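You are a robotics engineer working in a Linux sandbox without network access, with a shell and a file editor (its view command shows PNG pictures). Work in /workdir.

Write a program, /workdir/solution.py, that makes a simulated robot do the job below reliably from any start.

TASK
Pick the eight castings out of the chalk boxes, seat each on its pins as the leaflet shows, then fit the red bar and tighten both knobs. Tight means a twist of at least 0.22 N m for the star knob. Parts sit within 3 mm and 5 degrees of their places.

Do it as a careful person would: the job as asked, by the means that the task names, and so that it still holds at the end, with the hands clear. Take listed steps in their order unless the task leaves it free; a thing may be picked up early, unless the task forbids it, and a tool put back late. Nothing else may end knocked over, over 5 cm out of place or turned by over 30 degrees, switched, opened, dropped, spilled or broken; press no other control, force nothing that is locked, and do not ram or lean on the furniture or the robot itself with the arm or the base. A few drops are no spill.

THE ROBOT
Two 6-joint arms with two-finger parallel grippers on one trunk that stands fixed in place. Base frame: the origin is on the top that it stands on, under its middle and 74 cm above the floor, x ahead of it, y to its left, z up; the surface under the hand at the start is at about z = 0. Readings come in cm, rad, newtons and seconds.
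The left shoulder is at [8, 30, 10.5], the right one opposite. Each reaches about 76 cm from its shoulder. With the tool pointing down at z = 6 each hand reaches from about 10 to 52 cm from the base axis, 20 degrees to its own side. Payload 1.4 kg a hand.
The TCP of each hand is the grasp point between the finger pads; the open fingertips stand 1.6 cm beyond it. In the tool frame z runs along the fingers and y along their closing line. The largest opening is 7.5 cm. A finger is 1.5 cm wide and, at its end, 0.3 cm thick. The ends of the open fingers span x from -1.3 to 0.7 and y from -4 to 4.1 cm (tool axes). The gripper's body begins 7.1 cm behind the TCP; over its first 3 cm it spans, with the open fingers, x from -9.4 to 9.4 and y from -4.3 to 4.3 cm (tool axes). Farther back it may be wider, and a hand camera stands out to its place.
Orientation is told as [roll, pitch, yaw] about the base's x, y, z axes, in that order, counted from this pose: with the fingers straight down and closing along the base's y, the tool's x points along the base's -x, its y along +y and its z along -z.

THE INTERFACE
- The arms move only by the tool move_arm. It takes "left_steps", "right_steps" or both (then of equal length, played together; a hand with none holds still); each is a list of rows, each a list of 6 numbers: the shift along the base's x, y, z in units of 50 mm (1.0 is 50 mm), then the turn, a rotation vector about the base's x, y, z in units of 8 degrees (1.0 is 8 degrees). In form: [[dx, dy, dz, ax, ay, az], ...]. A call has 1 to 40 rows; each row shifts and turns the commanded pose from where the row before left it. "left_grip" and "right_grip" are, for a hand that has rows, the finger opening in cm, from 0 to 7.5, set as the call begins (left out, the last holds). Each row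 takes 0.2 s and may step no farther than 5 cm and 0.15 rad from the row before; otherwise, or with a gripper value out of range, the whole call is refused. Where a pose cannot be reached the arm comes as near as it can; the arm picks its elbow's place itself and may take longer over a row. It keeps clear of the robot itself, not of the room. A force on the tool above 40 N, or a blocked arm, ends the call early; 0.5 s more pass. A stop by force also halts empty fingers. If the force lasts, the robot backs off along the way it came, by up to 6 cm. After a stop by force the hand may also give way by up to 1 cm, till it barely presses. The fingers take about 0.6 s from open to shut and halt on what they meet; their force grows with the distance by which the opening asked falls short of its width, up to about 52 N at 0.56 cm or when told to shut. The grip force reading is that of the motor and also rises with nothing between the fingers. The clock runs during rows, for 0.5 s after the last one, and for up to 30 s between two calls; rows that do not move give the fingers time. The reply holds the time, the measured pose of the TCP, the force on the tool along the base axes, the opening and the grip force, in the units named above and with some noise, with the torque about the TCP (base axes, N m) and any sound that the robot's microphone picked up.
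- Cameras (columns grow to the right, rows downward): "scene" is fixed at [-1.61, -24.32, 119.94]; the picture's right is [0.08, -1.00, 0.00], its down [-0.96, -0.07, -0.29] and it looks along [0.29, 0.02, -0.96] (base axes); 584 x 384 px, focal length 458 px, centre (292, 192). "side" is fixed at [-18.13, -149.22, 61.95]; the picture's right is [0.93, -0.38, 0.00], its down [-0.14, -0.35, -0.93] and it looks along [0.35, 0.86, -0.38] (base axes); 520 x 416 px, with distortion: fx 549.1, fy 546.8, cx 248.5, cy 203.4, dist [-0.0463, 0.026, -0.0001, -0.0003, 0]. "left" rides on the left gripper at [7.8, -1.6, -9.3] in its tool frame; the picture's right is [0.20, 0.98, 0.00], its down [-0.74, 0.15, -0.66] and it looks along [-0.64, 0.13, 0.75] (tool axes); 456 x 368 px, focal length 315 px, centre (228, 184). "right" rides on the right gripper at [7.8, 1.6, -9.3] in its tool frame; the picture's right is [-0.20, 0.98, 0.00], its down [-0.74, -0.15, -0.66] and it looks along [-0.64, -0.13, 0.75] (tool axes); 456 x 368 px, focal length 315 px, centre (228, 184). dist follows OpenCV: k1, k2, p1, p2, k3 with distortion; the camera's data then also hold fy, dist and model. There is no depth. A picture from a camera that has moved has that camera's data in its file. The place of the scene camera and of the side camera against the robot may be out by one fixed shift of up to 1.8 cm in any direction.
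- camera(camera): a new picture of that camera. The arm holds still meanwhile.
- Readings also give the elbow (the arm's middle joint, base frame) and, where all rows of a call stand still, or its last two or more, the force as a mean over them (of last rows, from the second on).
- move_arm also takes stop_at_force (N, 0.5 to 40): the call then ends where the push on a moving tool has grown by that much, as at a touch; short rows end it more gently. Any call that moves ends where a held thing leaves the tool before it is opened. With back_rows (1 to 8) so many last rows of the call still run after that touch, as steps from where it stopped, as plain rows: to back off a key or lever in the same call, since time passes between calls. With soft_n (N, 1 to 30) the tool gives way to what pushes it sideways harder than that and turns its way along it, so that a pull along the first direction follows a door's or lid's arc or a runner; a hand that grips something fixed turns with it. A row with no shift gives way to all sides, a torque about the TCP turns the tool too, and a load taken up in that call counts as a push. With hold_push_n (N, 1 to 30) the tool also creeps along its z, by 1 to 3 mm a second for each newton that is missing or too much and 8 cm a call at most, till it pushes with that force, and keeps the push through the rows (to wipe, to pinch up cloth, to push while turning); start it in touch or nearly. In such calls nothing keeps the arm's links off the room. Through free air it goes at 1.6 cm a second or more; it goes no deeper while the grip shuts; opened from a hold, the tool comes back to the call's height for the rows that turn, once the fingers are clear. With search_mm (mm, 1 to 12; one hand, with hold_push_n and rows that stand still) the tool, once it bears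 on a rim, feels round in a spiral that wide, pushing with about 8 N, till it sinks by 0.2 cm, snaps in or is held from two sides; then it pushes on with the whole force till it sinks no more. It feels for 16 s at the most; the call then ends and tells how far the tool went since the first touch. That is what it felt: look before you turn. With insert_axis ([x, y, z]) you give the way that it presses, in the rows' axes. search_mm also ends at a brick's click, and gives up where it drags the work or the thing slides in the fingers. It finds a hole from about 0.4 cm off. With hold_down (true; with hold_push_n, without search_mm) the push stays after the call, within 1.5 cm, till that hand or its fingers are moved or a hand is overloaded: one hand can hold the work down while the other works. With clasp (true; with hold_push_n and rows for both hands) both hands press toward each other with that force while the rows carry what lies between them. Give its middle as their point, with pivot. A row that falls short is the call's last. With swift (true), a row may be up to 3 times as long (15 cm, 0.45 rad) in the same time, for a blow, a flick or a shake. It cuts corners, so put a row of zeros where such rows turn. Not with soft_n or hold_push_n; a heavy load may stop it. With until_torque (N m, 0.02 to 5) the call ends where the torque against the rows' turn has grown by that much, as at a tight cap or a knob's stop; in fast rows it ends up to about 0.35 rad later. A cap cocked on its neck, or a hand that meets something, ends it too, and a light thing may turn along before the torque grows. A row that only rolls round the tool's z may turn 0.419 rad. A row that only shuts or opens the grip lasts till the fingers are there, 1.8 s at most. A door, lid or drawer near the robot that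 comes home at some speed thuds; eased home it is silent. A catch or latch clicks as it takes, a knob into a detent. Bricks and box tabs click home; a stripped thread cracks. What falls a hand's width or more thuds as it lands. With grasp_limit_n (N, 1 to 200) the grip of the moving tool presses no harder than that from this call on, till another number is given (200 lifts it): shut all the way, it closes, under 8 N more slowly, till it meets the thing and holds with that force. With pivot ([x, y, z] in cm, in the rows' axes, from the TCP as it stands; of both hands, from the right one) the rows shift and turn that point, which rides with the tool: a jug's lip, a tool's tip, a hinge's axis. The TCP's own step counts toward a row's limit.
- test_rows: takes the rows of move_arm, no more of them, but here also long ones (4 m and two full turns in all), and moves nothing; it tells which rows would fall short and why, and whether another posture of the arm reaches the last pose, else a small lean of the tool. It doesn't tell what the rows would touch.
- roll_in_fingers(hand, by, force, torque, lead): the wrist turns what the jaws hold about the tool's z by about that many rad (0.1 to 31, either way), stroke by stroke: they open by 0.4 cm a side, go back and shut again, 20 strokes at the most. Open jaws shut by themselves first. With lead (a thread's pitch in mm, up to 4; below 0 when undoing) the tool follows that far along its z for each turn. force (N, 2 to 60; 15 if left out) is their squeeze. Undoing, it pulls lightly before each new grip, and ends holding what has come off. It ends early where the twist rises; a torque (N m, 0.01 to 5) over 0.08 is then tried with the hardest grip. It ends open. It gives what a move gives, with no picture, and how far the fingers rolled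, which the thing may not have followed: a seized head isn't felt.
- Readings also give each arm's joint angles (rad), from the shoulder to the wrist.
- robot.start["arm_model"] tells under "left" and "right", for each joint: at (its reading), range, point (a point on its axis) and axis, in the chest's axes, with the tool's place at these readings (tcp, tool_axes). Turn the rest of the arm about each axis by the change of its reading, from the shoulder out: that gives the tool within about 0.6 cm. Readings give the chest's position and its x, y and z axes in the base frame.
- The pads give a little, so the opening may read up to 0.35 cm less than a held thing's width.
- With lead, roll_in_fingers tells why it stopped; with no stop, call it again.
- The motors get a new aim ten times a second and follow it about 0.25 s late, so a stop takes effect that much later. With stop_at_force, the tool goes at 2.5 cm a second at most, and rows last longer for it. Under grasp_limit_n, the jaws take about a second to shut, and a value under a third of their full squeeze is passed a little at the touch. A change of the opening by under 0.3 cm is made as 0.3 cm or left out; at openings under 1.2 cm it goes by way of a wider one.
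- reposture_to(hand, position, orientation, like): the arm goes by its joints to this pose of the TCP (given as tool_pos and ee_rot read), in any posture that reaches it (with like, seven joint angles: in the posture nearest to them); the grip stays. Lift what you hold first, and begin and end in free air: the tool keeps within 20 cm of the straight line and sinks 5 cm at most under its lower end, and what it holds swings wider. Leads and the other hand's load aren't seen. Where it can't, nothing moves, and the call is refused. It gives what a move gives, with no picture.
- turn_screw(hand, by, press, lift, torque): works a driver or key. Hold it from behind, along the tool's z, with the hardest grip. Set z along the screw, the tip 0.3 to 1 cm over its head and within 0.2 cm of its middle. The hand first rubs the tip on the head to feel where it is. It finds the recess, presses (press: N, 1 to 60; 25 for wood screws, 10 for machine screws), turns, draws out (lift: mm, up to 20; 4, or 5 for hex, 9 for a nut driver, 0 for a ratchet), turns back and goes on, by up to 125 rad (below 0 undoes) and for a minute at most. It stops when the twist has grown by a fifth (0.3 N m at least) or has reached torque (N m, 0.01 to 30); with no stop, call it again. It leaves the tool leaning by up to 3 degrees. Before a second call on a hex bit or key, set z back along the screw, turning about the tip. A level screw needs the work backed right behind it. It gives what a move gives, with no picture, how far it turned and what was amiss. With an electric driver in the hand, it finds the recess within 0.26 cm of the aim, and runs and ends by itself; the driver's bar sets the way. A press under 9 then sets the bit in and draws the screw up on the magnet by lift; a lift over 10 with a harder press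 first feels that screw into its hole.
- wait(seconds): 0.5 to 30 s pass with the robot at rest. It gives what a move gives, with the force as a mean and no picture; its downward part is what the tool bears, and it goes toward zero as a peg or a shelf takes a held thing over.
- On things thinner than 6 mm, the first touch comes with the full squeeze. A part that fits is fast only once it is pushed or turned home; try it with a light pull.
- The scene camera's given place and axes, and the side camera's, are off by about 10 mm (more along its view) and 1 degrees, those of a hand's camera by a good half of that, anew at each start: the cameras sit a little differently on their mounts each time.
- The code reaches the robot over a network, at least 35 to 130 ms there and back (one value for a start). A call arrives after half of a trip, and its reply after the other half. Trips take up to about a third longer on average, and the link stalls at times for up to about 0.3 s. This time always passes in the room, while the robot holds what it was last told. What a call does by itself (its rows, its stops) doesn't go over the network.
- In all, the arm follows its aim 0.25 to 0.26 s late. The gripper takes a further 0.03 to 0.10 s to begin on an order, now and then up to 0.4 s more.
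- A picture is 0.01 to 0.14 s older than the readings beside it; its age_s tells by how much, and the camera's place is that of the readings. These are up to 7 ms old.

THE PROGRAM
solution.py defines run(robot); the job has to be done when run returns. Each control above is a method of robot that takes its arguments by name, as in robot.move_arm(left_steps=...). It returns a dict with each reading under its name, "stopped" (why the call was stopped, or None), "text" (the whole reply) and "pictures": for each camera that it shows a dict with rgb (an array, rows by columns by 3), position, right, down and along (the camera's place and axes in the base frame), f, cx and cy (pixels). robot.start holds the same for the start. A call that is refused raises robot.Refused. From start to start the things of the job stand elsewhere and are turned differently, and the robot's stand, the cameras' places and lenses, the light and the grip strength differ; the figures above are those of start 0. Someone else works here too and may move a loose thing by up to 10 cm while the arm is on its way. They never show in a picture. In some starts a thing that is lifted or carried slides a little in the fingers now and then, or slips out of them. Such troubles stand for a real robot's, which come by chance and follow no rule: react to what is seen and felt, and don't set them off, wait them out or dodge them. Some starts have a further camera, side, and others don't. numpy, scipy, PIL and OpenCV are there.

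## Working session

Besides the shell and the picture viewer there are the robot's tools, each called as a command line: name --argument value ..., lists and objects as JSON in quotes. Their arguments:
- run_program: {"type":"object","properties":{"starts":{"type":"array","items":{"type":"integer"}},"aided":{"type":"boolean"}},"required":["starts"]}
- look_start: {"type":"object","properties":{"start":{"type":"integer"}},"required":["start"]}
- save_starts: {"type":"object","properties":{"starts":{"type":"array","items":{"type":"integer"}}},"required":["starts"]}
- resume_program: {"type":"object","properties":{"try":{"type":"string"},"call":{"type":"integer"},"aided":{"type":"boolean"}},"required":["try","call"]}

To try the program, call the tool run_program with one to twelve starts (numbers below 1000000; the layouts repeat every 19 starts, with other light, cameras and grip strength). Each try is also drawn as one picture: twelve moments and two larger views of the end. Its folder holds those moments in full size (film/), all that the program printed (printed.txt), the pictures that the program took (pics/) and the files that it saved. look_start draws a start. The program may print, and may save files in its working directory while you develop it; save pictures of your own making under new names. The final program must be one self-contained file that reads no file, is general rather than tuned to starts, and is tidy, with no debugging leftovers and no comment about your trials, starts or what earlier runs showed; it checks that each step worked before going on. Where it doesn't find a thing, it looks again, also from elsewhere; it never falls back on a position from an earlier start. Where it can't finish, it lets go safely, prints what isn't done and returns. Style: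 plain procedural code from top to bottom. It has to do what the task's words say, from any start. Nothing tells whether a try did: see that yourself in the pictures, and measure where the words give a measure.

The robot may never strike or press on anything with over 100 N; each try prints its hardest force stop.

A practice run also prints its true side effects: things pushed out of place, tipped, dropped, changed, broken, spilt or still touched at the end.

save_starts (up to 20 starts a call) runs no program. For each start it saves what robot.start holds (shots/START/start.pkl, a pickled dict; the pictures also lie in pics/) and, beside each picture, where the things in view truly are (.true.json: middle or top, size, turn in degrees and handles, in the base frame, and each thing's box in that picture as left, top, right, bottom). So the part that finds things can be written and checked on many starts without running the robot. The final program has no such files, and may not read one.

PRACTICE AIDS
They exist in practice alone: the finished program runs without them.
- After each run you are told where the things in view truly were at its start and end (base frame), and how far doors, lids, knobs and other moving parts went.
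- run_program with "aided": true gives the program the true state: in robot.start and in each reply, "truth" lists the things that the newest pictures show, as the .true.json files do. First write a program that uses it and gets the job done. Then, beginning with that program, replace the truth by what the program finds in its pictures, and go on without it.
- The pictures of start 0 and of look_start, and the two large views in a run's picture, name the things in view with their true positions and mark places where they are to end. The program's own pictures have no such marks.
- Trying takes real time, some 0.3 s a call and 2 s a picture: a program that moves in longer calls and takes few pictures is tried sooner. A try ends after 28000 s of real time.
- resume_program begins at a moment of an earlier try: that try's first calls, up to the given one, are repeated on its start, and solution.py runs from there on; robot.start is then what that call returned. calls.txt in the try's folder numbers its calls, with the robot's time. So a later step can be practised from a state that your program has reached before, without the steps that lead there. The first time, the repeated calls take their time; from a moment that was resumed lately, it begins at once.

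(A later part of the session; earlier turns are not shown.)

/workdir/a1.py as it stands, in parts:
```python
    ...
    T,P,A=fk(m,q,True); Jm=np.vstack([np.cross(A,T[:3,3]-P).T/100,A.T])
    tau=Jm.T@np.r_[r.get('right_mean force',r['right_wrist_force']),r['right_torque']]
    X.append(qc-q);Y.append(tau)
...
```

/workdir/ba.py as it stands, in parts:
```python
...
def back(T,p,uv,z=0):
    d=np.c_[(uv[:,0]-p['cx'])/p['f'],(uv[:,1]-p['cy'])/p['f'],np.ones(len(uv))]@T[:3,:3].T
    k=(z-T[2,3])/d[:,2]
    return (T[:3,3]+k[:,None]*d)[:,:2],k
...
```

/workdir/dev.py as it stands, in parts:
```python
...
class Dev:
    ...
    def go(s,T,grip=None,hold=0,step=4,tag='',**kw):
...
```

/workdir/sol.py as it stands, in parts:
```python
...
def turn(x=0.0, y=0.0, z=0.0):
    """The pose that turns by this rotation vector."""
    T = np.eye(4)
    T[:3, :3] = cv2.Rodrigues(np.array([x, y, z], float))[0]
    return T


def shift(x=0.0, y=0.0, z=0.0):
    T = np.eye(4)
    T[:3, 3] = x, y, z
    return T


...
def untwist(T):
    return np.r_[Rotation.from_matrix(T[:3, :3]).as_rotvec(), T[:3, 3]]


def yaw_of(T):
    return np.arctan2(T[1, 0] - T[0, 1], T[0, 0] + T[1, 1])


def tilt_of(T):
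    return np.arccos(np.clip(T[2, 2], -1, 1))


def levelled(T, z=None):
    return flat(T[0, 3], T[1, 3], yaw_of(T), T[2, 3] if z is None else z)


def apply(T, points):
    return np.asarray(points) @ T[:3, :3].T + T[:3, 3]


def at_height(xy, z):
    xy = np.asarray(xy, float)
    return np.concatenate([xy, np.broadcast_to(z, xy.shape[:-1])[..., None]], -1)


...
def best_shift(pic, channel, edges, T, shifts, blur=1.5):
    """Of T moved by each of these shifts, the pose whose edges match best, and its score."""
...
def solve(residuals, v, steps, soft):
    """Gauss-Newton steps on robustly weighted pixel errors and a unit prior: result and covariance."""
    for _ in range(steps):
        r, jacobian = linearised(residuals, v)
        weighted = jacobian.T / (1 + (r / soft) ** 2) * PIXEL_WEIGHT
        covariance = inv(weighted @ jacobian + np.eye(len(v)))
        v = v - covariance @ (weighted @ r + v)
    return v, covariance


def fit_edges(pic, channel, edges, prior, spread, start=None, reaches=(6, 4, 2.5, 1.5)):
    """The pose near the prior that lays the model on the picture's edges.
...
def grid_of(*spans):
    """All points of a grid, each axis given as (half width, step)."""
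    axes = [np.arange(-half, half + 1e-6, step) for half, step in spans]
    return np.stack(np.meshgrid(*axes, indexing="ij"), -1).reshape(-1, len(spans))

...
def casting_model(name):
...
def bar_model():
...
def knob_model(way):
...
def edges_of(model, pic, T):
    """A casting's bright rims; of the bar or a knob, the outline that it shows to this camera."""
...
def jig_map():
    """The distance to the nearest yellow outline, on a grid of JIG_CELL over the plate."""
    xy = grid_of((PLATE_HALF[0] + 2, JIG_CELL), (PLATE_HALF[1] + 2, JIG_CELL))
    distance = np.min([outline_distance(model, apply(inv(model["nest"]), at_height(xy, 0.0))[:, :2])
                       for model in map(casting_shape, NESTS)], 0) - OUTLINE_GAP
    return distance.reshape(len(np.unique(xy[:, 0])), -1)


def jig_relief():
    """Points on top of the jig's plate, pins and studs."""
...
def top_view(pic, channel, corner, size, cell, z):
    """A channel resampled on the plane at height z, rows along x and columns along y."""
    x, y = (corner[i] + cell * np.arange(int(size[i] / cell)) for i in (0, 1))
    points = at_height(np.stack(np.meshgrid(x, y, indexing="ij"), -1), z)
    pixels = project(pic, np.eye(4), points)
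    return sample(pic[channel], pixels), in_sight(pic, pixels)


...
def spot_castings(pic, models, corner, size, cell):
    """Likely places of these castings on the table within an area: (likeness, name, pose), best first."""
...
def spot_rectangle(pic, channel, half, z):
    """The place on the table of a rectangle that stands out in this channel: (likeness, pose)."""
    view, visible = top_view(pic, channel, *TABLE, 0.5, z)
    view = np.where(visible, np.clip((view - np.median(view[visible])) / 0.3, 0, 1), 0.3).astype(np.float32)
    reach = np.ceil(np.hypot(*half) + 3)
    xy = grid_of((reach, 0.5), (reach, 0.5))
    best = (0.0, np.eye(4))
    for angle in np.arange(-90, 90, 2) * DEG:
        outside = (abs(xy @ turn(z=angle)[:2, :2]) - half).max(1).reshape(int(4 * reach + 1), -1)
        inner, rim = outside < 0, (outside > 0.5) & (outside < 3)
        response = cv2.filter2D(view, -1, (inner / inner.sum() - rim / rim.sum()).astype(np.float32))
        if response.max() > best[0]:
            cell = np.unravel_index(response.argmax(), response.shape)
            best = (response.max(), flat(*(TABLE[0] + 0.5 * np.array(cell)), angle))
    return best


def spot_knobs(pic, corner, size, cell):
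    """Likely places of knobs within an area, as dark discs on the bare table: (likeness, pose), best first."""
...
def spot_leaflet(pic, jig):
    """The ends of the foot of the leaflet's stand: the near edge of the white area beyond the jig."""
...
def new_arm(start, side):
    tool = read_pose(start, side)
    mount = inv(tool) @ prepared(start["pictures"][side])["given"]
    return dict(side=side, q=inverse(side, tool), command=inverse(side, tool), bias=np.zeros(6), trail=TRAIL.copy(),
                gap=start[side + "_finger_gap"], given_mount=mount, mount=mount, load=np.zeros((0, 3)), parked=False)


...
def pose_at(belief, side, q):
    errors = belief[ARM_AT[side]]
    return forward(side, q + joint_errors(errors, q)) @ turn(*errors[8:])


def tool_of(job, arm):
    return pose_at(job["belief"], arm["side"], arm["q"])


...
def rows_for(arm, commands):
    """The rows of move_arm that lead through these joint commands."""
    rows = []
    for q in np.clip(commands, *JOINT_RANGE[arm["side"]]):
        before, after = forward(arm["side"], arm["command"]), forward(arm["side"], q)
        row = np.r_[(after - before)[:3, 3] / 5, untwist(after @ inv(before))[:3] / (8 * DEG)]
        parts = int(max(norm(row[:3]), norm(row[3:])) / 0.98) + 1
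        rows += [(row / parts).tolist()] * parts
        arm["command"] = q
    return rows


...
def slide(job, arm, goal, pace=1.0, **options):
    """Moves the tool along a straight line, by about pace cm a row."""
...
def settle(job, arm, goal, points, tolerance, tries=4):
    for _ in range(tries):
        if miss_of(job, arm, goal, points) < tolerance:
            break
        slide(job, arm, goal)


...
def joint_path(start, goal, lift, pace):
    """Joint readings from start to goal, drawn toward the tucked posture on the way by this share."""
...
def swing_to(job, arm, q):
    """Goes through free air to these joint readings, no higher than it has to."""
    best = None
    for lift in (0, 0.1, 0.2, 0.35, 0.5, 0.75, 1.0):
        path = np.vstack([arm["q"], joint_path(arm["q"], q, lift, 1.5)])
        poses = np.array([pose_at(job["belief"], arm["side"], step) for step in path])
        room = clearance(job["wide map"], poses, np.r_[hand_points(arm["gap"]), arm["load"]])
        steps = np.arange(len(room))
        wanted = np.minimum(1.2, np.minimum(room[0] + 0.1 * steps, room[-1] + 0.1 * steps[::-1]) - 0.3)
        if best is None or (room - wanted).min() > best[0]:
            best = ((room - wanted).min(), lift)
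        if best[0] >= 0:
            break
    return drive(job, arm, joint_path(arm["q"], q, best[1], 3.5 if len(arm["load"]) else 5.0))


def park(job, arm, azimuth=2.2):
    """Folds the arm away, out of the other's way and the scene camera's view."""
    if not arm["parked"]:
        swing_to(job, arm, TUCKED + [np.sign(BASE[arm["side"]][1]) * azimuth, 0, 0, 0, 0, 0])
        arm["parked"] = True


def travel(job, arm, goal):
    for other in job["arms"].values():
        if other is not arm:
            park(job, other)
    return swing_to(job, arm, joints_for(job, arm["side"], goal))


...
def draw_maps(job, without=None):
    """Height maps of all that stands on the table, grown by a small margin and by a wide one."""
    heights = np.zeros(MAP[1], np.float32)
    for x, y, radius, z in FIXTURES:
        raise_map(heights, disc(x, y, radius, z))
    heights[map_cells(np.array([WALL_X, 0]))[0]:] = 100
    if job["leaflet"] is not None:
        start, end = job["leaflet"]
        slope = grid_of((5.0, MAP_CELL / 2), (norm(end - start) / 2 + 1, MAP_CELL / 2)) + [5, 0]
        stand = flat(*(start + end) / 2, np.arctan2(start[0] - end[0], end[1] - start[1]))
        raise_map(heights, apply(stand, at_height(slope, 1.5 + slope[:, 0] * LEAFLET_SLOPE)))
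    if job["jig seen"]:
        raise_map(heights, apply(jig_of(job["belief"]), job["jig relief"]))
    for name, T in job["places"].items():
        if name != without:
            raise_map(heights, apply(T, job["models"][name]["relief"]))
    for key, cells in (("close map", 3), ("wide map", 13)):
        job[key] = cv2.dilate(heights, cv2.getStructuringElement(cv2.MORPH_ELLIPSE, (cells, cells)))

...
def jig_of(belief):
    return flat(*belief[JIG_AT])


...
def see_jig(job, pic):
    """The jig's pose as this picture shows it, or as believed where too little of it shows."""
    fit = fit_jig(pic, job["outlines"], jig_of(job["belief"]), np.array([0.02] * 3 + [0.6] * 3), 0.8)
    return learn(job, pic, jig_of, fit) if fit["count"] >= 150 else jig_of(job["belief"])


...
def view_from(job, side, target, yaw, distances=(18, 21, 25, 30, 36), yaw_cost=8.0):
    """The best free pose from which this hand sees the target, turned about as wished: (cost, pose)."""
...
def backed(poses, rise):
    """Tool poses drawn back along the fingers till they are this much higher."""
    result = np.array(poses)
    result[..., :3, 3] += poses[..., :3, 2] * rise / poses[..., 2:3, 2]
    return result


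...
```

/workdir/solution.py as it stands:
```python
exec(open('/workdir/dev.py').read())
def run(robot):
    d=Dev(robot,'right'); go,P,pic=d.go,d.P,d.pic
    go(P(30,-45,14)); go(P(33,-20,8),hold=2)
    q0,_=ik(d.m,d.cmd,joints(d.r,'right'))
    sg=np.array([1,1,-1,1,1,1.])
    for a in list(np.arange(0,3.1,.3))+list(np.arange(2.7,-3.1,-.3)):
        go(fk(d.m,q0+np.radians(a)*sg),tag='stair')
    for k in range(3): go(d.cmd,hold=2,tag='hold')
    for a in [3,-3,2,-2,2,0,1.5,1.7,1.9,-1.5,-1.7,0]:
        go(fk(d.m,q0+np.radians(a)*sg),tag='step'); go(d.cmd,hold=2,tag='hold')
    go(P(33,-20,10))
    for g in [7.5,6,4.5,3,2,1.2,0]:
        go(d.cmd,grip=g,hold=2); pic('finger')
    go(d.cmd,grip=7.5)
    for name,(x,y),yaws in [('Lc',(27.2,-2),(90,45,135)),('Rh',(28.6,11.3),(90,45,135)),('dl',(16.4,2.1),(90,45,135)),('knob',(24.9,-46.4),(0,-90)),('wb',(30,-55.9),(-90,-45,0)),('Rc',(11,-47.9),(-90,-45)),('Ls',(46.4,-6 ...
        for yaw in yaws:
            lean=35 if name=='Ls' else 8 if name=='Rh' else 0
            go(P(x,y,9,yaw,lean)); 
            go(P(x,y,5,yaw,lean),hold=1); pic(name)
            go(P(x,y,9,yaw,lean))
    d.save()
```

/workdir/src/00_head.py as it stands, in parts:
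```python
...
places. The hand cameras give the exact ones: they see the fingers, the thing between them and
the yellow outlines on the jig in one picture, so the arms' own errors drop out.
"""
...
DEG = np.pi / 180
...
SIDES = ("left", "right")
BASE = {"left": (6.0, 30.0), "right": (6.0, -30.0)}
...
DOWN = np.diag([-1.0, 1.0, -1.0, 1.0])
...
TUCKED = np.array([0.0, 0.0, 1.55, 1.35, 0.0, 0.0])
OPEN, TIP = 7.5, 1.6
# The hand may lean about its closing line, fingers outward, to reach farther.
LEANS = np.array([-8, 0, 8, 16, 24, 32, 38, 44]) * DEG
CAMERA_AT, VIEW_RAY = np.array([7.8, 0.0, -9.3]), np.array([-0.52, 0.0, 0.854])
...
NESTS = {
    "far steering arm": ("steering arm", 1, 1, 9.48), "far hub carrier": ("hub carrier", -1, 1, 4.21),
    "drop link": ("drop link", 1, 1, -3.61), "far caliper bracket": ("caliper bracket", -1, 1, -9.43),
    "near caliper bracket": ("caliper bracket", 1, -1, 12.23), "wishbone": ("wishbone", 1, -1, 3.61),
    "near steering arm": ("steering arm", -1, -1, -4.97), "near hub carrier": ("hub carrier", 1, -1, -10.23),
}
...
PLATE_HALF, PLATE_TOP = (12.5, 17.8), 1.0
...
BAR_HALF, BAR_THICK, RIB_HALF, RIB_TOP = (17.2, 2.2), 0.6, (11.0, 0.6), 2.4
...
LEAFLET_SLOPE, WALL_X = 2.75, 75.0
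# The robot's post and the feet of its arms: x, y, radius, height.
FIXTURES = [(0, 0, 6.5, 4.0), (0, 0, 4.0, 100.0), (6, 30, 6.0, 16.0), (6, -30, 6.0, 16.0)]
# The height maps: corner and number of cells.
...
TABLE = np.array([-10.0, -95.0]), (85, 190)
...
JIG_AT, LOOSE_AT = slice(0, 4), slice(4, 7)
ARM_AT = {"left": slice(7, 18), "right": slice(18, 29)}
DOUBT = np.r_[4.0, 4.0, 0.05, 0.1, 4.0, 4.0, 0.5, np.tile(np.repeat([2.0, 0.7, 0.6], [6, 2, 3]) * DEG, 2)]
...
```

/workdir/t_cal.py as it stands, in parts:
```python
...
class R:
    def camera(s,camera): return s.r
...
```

```bash
cd /workdir && python - <<'E'
p='/workdir/src/00_head.py'; s=open(p).read()
s=s.replace("LEANS = np.array([-8, 0,","LEANS = np.array([-24, -16, -8, 0,").replace("(6, 30, 6.0, 16.0), (6, -30, 6.0, 16.0)","(6, 30, 5.5, 30.0), (6, -30, 5.5, 30.0)")
open(p,'w').write(s)
E
cat > src/65_things.py <<'E'

# ---------------------------------------------------------------- keeping track of the loose things

def match_near(pic, model, T, search, swing, spread):
    """Fits a model near the pose T: within search cm along its own level, and within the angle swing."""
    step = max(0.12, search / 12)
    shifts = at_height(grid_of((search, step), (search, step)), 0.0)
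    angle = step / norm(model["relief"][:, :2], axis=1).max()
    poses = [T @ turn(z=k * angle) for k in range(-int(swing / angle), int(swing / angle) + 1, 2)] + [T]
    tried = [best_shift(pic, model["channel"], edges_of(model, pic, pose)[::2], pose, shifts) for pose in poses]
    pose = max(tried, key=lambda entry: entry[1])[0]
    for reaches in ((6, 4), (2.5, 1.5)):
        prior = T @ levelled(inv(T) @ pose, 0.0)
        fit = fit_edges(pic, model["channel"], edges_of(model, pic, pose), prior, spread, pose, reaches)
        pose = fit["pose"]
    return fit


def convincing(fit):
    return fit["match"] > 0.75 and fit["seen"] > 0.3


def claim(job, name, T):
    """Notes where a thing lies; whatever else was thought to lie there doesn't."""
    for other, place in list(job["places"].items()):
        if other != name and other not in job["done"] and norm(place[:2, 3] - T[:2, 3]) < 2.5:
            forget(job, other)
    job["places"][name] = T
    job["sure"].add(name)


def forget(job, name):
    job["places"].pop(name, None)
    job["sure"].discard(name)


def note_sighting(job, pic, name, fit):
    """Takes a fit of a thing that lies flat on the table as its place, and learns from it."""
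    job["belief"][LOOSE_AT] = *fit["pose"][:2, 3], yaw_of(fit["pose"])
    job["doubt"][LOOSE_AT, :] = job["doubt"][:, LOOSE_AT] = 0
    job["doubt"][LOOSE_AT, LOOSE_AT] = np.diag(DOUBT[LOOSE_AT] ** 2)
    claim(job, name, levelled(learn(job, pic, loose_of, fit)))


def loose_names(job, kind):
    return [name for name, model in job["models"].items() if model["kind"] == kind and name not in job["done"]]


def on_bare_table(job, T):
    xy = apply(inv(jig_of(job["belief"])), T[:3, 3])[:2]
    return (abs(xy) > PLATE_HALF).any() and T[0, 3] < WALL_X


def recognise(job, pic, name, middle):
    """Looks for a thing around this point in a hand's picture. Other castings are noted too."""
    model, corner, size = job["models"][name], middle[:2] - 13, (26, 26)
    if model["kind"] == "casting":
        spots = spot_castings(pic, [job["models"][n] for n in loose_names(job, "casting")], corner, size, 0.12)
        distinct = []
        for score, other, T in spots:
            if score > 0.25 and not any(n == other and norm(U - T) < 1 for n, U in distinct):
                distinct.append((other, T))
        fits = [(other, match_near(pic, job["models"][other], T, 0.25, 0, ON_TABLE)) for other, T in distinct[:16]]
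    elif model["kind"] == "knob":
        fits = [(name, match_near(pic, model, T, 0.8, 30 * DEG, ON_TABLE)) for _, T in spot_knobs(pic, corner, size, 0.15)]
    else:
        T = spot_rectangle(pic, "red", BAR_HALF, 1.0)[1]
        fits = [(name, match_near(pic, model, T, 3.0, 4 * DEG, ON_TABLE))]
    taken = {}
    for other, fit in sorted(fits, key=lambda entry: -entry[1]["match"] * entry[1]["seen"] ** 0.3):
        T = fit["pose"]
        if (convincing(fit) and fit["seen"] > 0.55 and other not in taken and on_bare_table(job, T)
                and abs(T[2, 3]) < 1.0 and all(norm(T[:2, 3] - U["pose"][:2, 3]) > 3.5 for U in taken.values())):
            taken[other] = fit
            claim(job, other, levelled(T, 0.0))
    if name in taken:
        note_sighting(job, pic, name, taken[name])
    return name in taken


def survey(job):
    """Gives rough places to the things that no hand camera has confirmed, from the scene camera."""
    pic = scene_picture(job)
    wanted = [name for name in job["models"] if name not in job["sure"]]
    spots = spot_castings(pic, [job["models"][name] for name in wanted if name in NESTS], *TABLE, 0.2)
    if "red bar" in wanted:
        score, T = spot_rectangle(pic, "red", BAR_HALF, 1.0)
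        spots.append((score, "red bar", T))
    for score, T in spot_knobs(pic, *TABLE, 0.2):
        left = T[1, 3] > job["belief"][JIG_AT][1]
        spots += [(min(score, 0.7) - 0.1 * (left != (name == "left knob")), name, T)
                  for name in wanted if job["models"][name]["kind"] == "knob"]
    for name in wanted:
        forget(job, name)
    for score, name, T in sorted(spots, key=lambda entry: -entry[0]):
        others = [U for other, U in job["places"].items() if other != "red bar" and name != "red bar"]
        others += [U for other, U in job["dead ends"] if other == name]
        if (score > 0.4 and name not in job["places"] and on_bare_table(job, T)
                and all(norm(T[:2, 3] - U[:2, 3]) > 3.5 for U in others)):
            job["places"][name] = T
    draw_maps(job)


def view_place(job, name, target, wish=None):
    """Looks at a point of the table with the hand that sees it best, and tells if the thing is there."""
    draw_maps(job)
    distances = (27, 31, 36) if name == "red bar" else (18, 21, 25, 30, 36)
    options = []
    for side in SIDES:
        yaw = np.arctan2(target[1] - BASE[side][1], target[0] - BASE[side][0])
        cost, pose = view_from(job, side, target, wish[1] if wish and wish[0] == side else yaw, distances, 3.0)
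        options.append((cost - (6 if wish and wish[0] == side else 0), side, pose))
    cost, side, pose = min(options, key=lambda option: option[0])
    if not np.isfinite(cost):
        return False
    arm = job["arms"][side]
    if arm["gap"] < OPEN - 0.5:
        set_fingers(job, arm, OPEN)
    return travel(job, arm, pose) and recognise(job, look(job, arm), name, target)


def find(job, name):
    """Gets a close look at a thing: where it was last seen, then from the scene camera, then all over the table."""
    job["dead ends"] = []
    for attempt in range(5):
        if name not in job["places"]:
            for arm in job["arms"].values():
                park(job, arm, (2.2, 1.2)[attempt // 2 % 2])
            survey(job)
        if name in job["places"]:
            place, wish = job["places"][name], None
            plan = plan_move(job, name)
            if plan and name != "red bar":
                wish = plan["side"], yaw_of(place @ job["models"][name]["grips"][plan["grip"]] @ DOWN)
            if view_place(job, name, place[:3, 3] + [0, 0, 1.5], wish):
                return True
            job["dead ends"].append((name, place))
            forget(job, name)
    for x, y in sorted(grid_of((18, 18), (72, 18)) + [36, 0], key=lambda xy: xy[1]):
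        if on_bare_table(job, shift(x, y)) and view_place(job, name, np.array([x, y, 1.5])):
            return True
    return False
E
cat > src/80_handle.py <<'E'

# ---------------------------------------------------------------- taking, carrying and setting down

def pick(job, arm, name, grip):
    """Takes a thing that has just been seen. Returns its pose in the tool's frame, or None."""
    model = job["models"][name]
    on_thing, width = model["grips"][grip], model["widths"][grip]
    tips = np.array([(0, way * width / 2, TIP) for way in (-1, 1)])
    over = model["relief"][:, 2].max() + 0.5 - apply(on_thing, tips)[:, 2].min()
    draw_maps(job)
    if not travel(job, arm, backed(job["places"][name] @ on_thing, over + 2.0)):
        return None
    for rise, opening in ((over, OPEN), (0.0, min(OPEN, width + 2.0))):
        if abs(arm["gap"] - OPEN) > 0.5:
            set_fingers(job, arm, OPEN)
        pic = look(job, arm)
        fit = match_near(pic, model, job["places"][name], 1.5 if rise else 0.6, 6 * DEG, ON_TABLE)
        if not convincing(fit):
            slide(job, arm, backed(pic["tool"], 2.0), 2.0)
            return None
        note_sighting(job, pic, name, fit)
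        if not rise:
            set_fingers(job, arm, opening)
        goal = backed(job["places"][name] @ on_thing, rise)
        slide(job, arm, goal, 0.8)
        settle(job, arm, goal, tips, 0.25 if rise else 0.18, 2)
    tool = tool_of(job, arm)
    set_fingers(job, arm, 0.0)
    held = inv(tool) @ job["places"][name]
    held = shift(y=inv(on_thing)[1, 3] - held[1, 3]) @ held
    if not width - 0.8 < arm["gap"] < width + 0.8:
        release(job, arm, width + 2.0, over + 1.0)
        return None
    forget(job, name)
    draw_maps(job)
    arm["load"] = apply(held, model["relief"][::23] * [1, 1, 0])
    slide(job, arm, backed(tool, 4.0), 1.0)
    return held


def release(job, arm, opening, rise):
    """Opens the fingers and draws them straight back."""
    tool = tool_of(job, arm)
    set_fingers(job, arm, min(OPEN, opening))
    arm["load"] = np.zeros((0, 3))
    slide(job, arm, backed(tool, rise), 0.8)


def check_hold(job, arm, pic, model, held):
    """The thing's pose in the tool's frame as this picture shows it; None if it isn't there as expected."""
    if arm["gap"] < 0.6:
        return None
    fit = match_near(pic, model, pic["tool"] @ held, 0.5, 8 * DEG, IN_HAND)
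    return inv(pic["tool"]) @ fit["pose"] if fit["match"] > 0.6 else None


def set_down(job, arm, name, held, spot):
    """Lays the held thing on the table."""
    model = job["models"][name]
    travel(job, arm, backed(spot @ inv(held), 3.5))
    seen = check_hold(job, arm, look(job, arm), model, held)
    held = held if seen is None else seen
    goal = shift(z=0.1) @ spot @ inv(held)
    slide(job, arm, backed(goal, 0.8), 0.8)
    slide(job, arm, goal, 0.4, touching=True)
    place = levelled(tool_of(job, arm) @ held, 0.0)
    release(job, arm, arm["gap"] + 2.0, 4.0)
    claim(job, name, place)


def line_up(job, arm, model, held, nest, rise, tolerance, tries):
    """Brings the held thing to this height over its nest, by sight. Returns its hold and its misses."""
    for attempt in range(tries + 1):
        pic = look(job, arm)
        jig = see_jig(job, pic)
        held = check_hold(job, arm, pic, model, held)
        if held is None:
            return None, None
        goal = jig @ shift(z=rise) @ nest
        misses = apply(pic["tool"] @ held, model["marks"]) - apply(goal, model["marks"])
        if attempt == tries or (norm(misses[:, :2], axis=1).max() < tolerance and abs(misses[:, 2]).max() < 0.3):
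            return held, misses
        slide(job, arm, goal @ inv(held), 0.6)
        settle(job, arm, goal @ inv(held), apply(held, model["marks"]), tolerance, 2)


def seat(job, arm, name, held, turned):
    """Lowers a held casting onto its pins and lets go. False if it is still in the hand."""
    model = job["models"][name]
    nest = model["nest"] @ turn(z=turned)
    travel(job, arm, jig_of(job["belief"]) @ shift(z=model["entry"] + 1.5) @ nest @ inv(held))
    for _ in range(3):
        held, misses = line_up(job, arm, model, held, nest, model["entry"] + 0.45, 0.13, 5)
        if held is None:
            return False
        above = tool_of(job, arm) @ held
        above[:3, 3] -= misses.mean(0)
        for rise in (2.0, 1.0, 0.0):
            goal = shift(z=rise - model["entry"] - 0.45) @ above @ inv(held)
            slide(job, arm, goal, 0.4, touching=True)
            if tool_of(job, arm)[2, 3] > goal[2, 3] + 0.5:
                break
        else:
            release(job, arm, arm["gap"] + 1.1, 4.2)
            return True
        slide(job, arm, above @ inv(held), 0.6)
    return False


def seated(job, arm, name):
    """Whether a casting lies in its nest, as the hand's camera sees it."""
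    model = job["models"][name]
    set_fingers(job, arm, OPEN)
    pic = look(job, arm)
    nest = see_jig(job, pic) @ model["nest"]
    fit = match_near(pic, model, nest, 0.25, 0, ON_TABLE)
    return convincing(fit) and norm(apply(fit["pose"], model["marks"]) - apply(nest, model["marks"]), axis=1).max() < 0.3


def load_casting(job, name):
    for _ in range(8):
        if not find(job, name):
            return False
        plan = plan_move(job, name)
        if plan is None:
            return False
        arm = job["arms"][plan["side"]]
        held = pick(job, arm, name, plan["grip"])
        if held is None:
            continue
        if plan["spot"] is not None:
            set_down(job, arm, name, held, plan["spot"])
        elif seat(job, arm, name, held, plan["turn"]) and seated(job, arm, name):
            job["places"][name] = jig_of(job["belief"]) @ job["models"][name]["nest"]
            job["done"].add(name)
            job["sure"].add(name)
            return True
        else:
            return False
    return False
E
cat > src/90_run.py <<'E'

# ---------------------------------------------------------------- the job

def new_job(robot):
    models = {name: casting_model(name) for name in NESTS}
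    models.update({"red bar": bar_model(), "left knob": knob_model(1), "right knob": knob_model(-1)})
    return {"robot": robot, "arms": {side: new_arm(robot.start, side) for side in SIDES}, "models": models,
            "outlines": jig_map(), "jig relief": jig_relief(), "belief": np.zeros(len(DOUBT)),
            "doubt": np.diag(DOUBT ** 2), "scene fix": np.eye(4), "jig seen": False, "leaflet": None,
            "places": {}, "sure": set(), "done": set(), "dead ends": []}


def get_bearings(job):
    """Parks the arms, finds the jig and the leaflet, calibrates both arms, and surveys the table."""
    draw_maps(job)
    for arm in job["arms"].values():
        drive(job, arm, joint_path(arm["q"], TUCKED + [arm["q"][0], 0, 0, 0, 0, 0], 0.0, 5.0), rest=0)
        park(job, arm)
    pic = scene_picture(job)
    score, rough = spot_rectangle(pic, "blue", PLATE_HALF, PLATE_TOP)
    if score < 0.2:
        return False
    job["belief"][JIG_AT] = *rough[:2, 3], yaw_of(rough), PLATE_TOP
    job["jig seen"], job["leaflet"] = True, spot_leaflet(pic, rough)
    draw_maps(job)
    for side in sorted(SIDES, key=lambda side: norm(rough[:2, 3] - BASE[side])):
        if not calibrate(job, job["arms"][side]):
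            return False
        park(job, job["arms"][side])
    jig = jig_of(job["belief"])
    job["scene fix"] = shift(*(jig - rough)[:2, 3])
    job["leaflet"] = None if job["leaflet"] is None else job["leaflet"] + job["scene fix"][:2, 3]
    survey(job)
    return True


def run(robot):
    job = new_job(robot)
    if not get_bearings(job):
        print("Not done: the jig was not found.")
        return
    for name in NESTS:
        if not load_casting(job, name):
            print("Not done:", name)
            return
E
python - <<'E'
p='/workdir/src/00_head.py'; s=open(p).read()
s+='''# How far a fit may stray from its prior, for a thing on the table and for one in the hand.
ON_TABLE = np.array([0.015, 0.015, 0.1, 0.6, 0.6, 0.3])
IN_HAND = np.array([0.03, 0.03, 0.1, 0.3, 0.3, 0.1])
'''
open(p,'w').write(s)
p='/workdir/src/40_find.py'; s=open(p).read()
s=s.replace("    view, visible = top_view(pic, channel, *TABLE, 0.5, z)\n","    view, visible = top_view(pic, channel, *TABLE, 0.5, z)\n")
open(p,'w').write(s)
E
cat > hooks.py <<'E'
# development only: wraps the functions of sol.py with tracing
import pickle as _pk, time as _tm, os as _os, traceback as _tb
np.set_printoptions(precision=2,suppress=True,linewidth=200)
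_S=dict(n=0,t=0.,pic=0,depth=0,calls=0,job=None)
_os.makedirs('d',exist_ok=True)
def _p(*a): print('%4d %6.1f'%(_S['calls'],_S['t']),'  '*_S['depth']+' '.join(str(x) for x in a),flush=True)
def _fmt(x):
    if isinstance(x,np.ndarray) and x.shape==(4,4): return '<%.2f %.2f %.2f yaw %.1f tilt %.1f>'%(*x[:3,3],yaw_of(x if x[2,2]>0 else x@DOWN)/DEG,tilt_of(x if x[2,2]>0 else x@DOWN)/DEG)
    if isinstance(x,dict):
        if 'robot' in x or 'shade' in x: return ''
        if 'command' in x: return x['side']
        if 'relief' in x: return x.get('name',x['kind'])
        return '{'+' '.join('%s=%s'%(k,_fmt(v)) for k,v in x.items() if k!='covariance')+'}'
    if isinstance(x,(float,np.floating)): return '%.2f'%x
    if isinstance(x,tuple): return '('+' '.join(_fmt(v) for v in x)+')'
    if isinstance(x,np.ndarray): return str(x).replace('\n','') if x.size<12 else ''
    return str(x)
def _trace(name,enter=True):
    f=globals().get(name)
    if f is None: return
    def g(*a,**k):
        if enter: _p(name,*[_fmt(x) for x in a]); _S['depth']+=1
        try: r=f(*a,**k)
        finally:
            if enter: _S['depth']-=1
        if r is not None or not enter: _p('=>' if enter else name,_fmt(r))
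        return r
    globals()[name]=g
class _Robot:
    def __init__(s,r): s.r=r; s.start=r.start; s.Refused=r.Refused
    def __getattr__(s,n):
        f=getattr(s.r,n)
        def g(**k):
            r=f(**k); _S['calls']+=1
            if 'time_s' in r: _S['t']=r['time_s']
            if r.get('stopped'): _p('STOPPED',r['stopped'])
            if n not in('move_arm','camera'): _p(n,k,r['text'].replace('\n',' | ')[:900])
            elif n=='move_arm':
                ex=[l for l in r['text'].split('\n') if l and not l.startswith(('left_','right_','time_s','chest'))]
                if ex: _p('TEXT',' | '.join(ex)[:400])
            _S['last']=r
            return r
        return g
_drive=drive
def drive(job,arm,path,rest=2,touching=False,**k):
    q0=arm['q'].copy(); r=_drive(job,arm,path,rest,touching,**k); s=arm['side']
    e=tool_of(job,arm)[:3,3]-pose_at(job['belief'],s,path[-1])[:3,3]
    _p('drive',s[0],len(path),'err',e,'dq',np.degrees(arm['q']-path[-1]),'F',_S['last'][s+'_wrist_force'],'gap',arm['gap'])
    _S.setdefault('moves',[]).append((s,q0,np.array(path),arm['q'].copy(),arm['command'].copy(),touching))
    return r
_look=look
def look(job,arm):
    p=_look(job,arm); _S['pic']+=1; p['n']=_S['pic']; _p('look #%d'%p['n'],_fmt(p['tool']))
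    _pk.dump({k:v for k,v in p.items() if k not in('colour','shade','red','blue','hidden')}|dict(belief=job['belief'].copy(),mount=arm['mount'],places=dict(job['places']),call=_S['calls']),open('d/%03d.pkl'%p['n'],'wb'))
    return p
_scene=scene_picture
def scene_picture(job):
    p=_scene(job); _S['pic']+=1; p['n']=_S['pic']; _p('scene #%d'%p['n'])
    _pk.dump({k:v for k,v in p.items() if k not in('colour','shade','red','blue')}|dict(belief=job['belief'].copy()),open('d/%03d.pkl'%p['n'],'wb'))
    return p
_mn=match_near
def match_near(pic,model,T,*a,**k):
    f=_mn(pic,model,T,*a,**k); d=untwist(inv(T)@f['pose'])
    if f['match']>.5 or a[0]!=.25:
        _p('match',_fmt(model),'%.2f seen %.2f'%(f['match'],f['seen']),'d',np.degrees(d[:3]),d[3:])
    with open('d/fits.pkl','ab') as o: _pk.dump((pic.get('n'),model.get('name',model['kind']),inv(pic['pose'])@T,inv(pic['pose'])@f['pose'],f['match']),o)
    return f
_learn=learn
def learn(job,pic,place,fit):
    d=untwist(inv(place(job['belief']))@fit['pose']); r=_learn(job,pic,place,fit)
    if place is jig_of: _p('jig n',fit['count'],'%.2f'%fit['match'],np.degrees(d[:3]),d[3:])
    return r
_sv=survey
def survey(job):
    _sv(job); _p('survey',{n:_fmt(T) for n,T in job['places'].items() if n not in job['sure']},'leaflet',_fmt(job['leaflet']))
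_cal=calibrate
def calibrate(job,arm):
    r=_cal(job,arm); _p('calibrated',r,job['belief'][:4],np.degrees(job['belief'][ARM_AT[arm['side']]]),untwist(inv(arm['given_mount'])@arm['mount'])); return r
_pm=plan_move
def plan_move(job,name,*a,**k):
    r=_pm(job,name,*a,**k); m=job['models'][name]
    _p('plan',name,_fmt(job['places'][name]),_fmt(r),'' if r is None else 'lean %d cost %.1f'%(m['leans'][r['grip']]/DEG,m['costs'][r['grip']])); return r
_sf=set_fingers
def set_fingers(job,arm,opening,**k):
    r=_sf(job,arm,opening,**k); _p('fingers %.1f'%opening,'gap',arm['gap'],'force',r[arm['side']+'_grasp_force']); return r
def _checkpoint(name):
    f=globals().get(name)
    if f is None: return
    def g(job,*a,**k):
        _pk.dump({x:v for x,v in job.items() if x not in('robot','models','outlines','jig relief','close map','wide map')},open('d/job_%d.pkl'%_S['calls'],'wb'))
        _p('CHECKPOINT',name,*[_fmt(x) for x in a]); return f(job,*a,**k)
    globals()[name]=g
for _n in ('find','pick','seat','seated','set_down','line_up','recognise','fit_bar','screw_on','lower_bar','recover','put_back','in_place','tighten','insert'): _trace(_n)
for _n in ('load_casting','install'): _checkpoint(_n)
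def resumed(robot,path):
    job=new_job.__wrapped__(robot,path) if hasattr(new_job,'__wrapped__') else None
    return job
def load_job(robot,path):
    saved=_pk.load(open(path,'rb')); global new_arm
    keep=new_arm; new_arm=lambda start,side: saved['arms'][side]
    job=new_job(robot); new_arm=keep; job.update(saved); draw_maps(job); _S['calls']=int(path.split('_')[-1][:-4]); return job
_run=run
def run(robot):
    t=_tm.time()
    try: (globals().get('experiment') or _run)(_Robot(robot))
    except Exception: print(_tb.format_exc())
    _pk.dump(_S.get('moves'),open('d/moves.pkl','wb')); _p('END real',round(_tm.time()-t))
E
cat > build.sh <<'E'
#!/bin/bash
# ./build.sh [extra.py] : sol.py = the program; solution.py = program + tracing (+ experiment)
cd /workdir; cat src/*.py > sol.py; cat sol.py hooks.py $1 > solution.py; python -m pyflakes sol.py 2>/dev/null; python -c "import sol"
E
./build.sh
```

```text
(no output)
```

run_program --starts '[10]'

```text
start 10: the program ran to its end; ended at 503 s after 206 calls; force stops 1, the hardest at 40 N; side effects: none; picture: runs/006_start10/film.png
truly, at the start (base frame, cm): left-hand steering arm middle [46.4, -68.1, 1.0], turned 18.0 degrees; right-hand hub carrier middle [28.6, 11.3, 1.0], turned -111.0 degrees; drop link middle [16.4, 2.1, 1.0], turned 173.0 degrees; right-hand caliper bracket middle [11.0, -47.9, 1.0], turned 141.0 degrees; left-hand caliper bracket middle [27.2, -2.0, 1.0], turned 145.0 degrees; wishbone middle [30.0, -55.9, 1.0], turned -117.0 degrees; right-hand steering arm middle [38.6, 25.4, 1.0], turned -177.0 degrees; left-hand hub carrier middle [16.7, -67.1, 1.0], turned 99.0 degrees; keeper bar middle [49.8, -35.8, 1.2], turned -91.0 degrees; star knob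 middle [50.0, -3.4, 1.4], turned -148.0 degrees; star knob middle [24.9, -46.4, 1.4], turned -97.0 degrees; calculator middle [66.5, 31.0, 1.0], turned -102.0 degrees
truly, at the end (base frame, cm): left-hand steering arm middle [11.6, -42.8, 2.0], turned 30.0 degrees; right-hand hub carrier middle [28.6, 11.3, 1.0], turned -111.0 degrees; drop link middle [16.4, 2.1, 1.0], turned 173.0 degrees; right-hand caliper bracket middle [11.3, -48.0, 1.0], turned 139.0 degrees; left-hand caliper bracket middle [27.2, -2.0, 1.0], turned 145.0 degrees; wishbone middle [30.0, -55.9, 1.0], turned -117.0 degrees; right-hand steering arm middle [38.6, 25.4, 1.0], turned -177.0 degrees; left-hand hub carrier middle [16.7, -67.1, 1.0], turned 99.0 degrees; keeper bar middle [49.8, -35.8, 1.2], turned -91.0 degrees; star knob middle [50.0, -3.4, 1.4], turned -148.0 degrees; star knob middle [24.9, -46.4, 1.4], turned -97.0 degrees; calculator middle [66.5, 31.0, 1.0], turned -102.0 degrees
50.20 -3.20 0.00 yaw 0.0 tilt 0.0>', 'near caliper bracket': '<13.77 -49.76 0.00 yaw -130.0 tilt 0.0>', 'far steering arm': '<37.61 22.26 0.00 yaw 36.0 tilt 0.0>'} leaflet [[ 56.1  -47.16] [ 55.85  -4.66]]
 201  483.7   plan far steering arm <37.61 22.26 0.00 yaw 36.0 tilt 0.0> {side=left grip=24 spot=<16.00 9.00 0.00 yaw -45.0 tilt 0.0> turn=0.00} lean 8 cost 0.6
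 202  492.7   TEXT left joints allow a turn about the tool's z of: [3.316, -1.047] | stops so far: 1, the hardest at 40 N
 202  492.7   drive l 22 err [-0.43  0.11 -0.36] dq [-0.44  1.37 -0.84  1.87  1.03  0.43] F [0.7, 1.0, 2.2] gap 7.49
 203  492.7   look #81 <36.16 21.09 7.23 yaw 49.9 tilt 2.6>
 203  492.7   recognise   far steering arm [37.61 22.26  1.5 ]
 203  492.7     match near steering arm 0.99 seen 1.00 d [-0.16 -0.1   0.05] [-0.12  0.15 -0.14]
 203  492.7     match far steering arm 0.90 seen 0.74 d [0.03 0.02 1.02] [ 0.08 -0.05 -0.07]
 203  492.7     match near steering arm 0.66 seen 1.00 d [0.01 0.01 0.74] [ 0.06 -0.05 -0.07]
 203  492.7     match far caliper bracket 0.61 seen 1.00 d [ 0.09 -0.31  0.57] [ 0.23 -0.05  0.28]
 203  492.7     match near caliper bracket 0.61 seen 1.00 d [-0.1   0.28  0.55] [-0.23  0.06  0.29]
 203  492.7     match drop link 0.88 seen 0.57 d [-0.01 -0.01 -0.07] [ 0.11  0.   -0.05]
 203  492.7     match wishbone 0.92 seen 0.36 d [-0.   -0.05  0.26] [ 0.09 -0.04 -0.03]
 203  492.7     match drop link 0.63 seen 1.00 d [-0.03  0.5  -0.05] [0.04 0.01 0.18]
 203  492.7     match near hub carrier 0.53 seen 0.69 d [-0.22 -0.    1.35] [-0.21  0.25  0.61]
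 203  492.7   => True
 203  492.7 => True
 203  492.7 plan far steering arm <38.32 29.62 -0.01 yaw 92.4 tilt 0.0> {side=left grip=14 spot=<16.00 9.00 0.00 yaw 135.0 tilt 0.0> turn=0.00} lean 8 cost 0.2
 203  492.7 pick  left far steering arm 14
 204  501.5   TEXT left joints allow a turn about the tool's z of: [0.873, -3.316] | stops so far: 1, the hardest at 40 N
 204  501.5   drive l 13 err [-0.27 -0.02 -0.1 ] dq [ 0.23 -0.46  0.78 -0.28 -0.47  0.06] F [3.5, 0.1, 0.6] gap 7.49
 205  501.5   look #82 <37.46 31.83 5.96 yaw -59.4 tilt 8.4>
 205  501.5   match far steering arm 0.65 seen 1.00 d [-0.03 -0.14  0.09] [ 0.67 -0.29 -0.18]
 206  503.2   TEXT left joints allow a turn about the tool's z of: [0.873, -3.316] | stops so far: 1, the hardest at 40 N
 206  503.2   drive l 2 err [0.01 0.09 0.18] dq [ 0.12 -0.51  0.18 -0.17  0.05 -0.23] F [-0.4, -1.2, -2.6] gap 7.49
Not done: far steering arm
 206  503.2 END real 821
```

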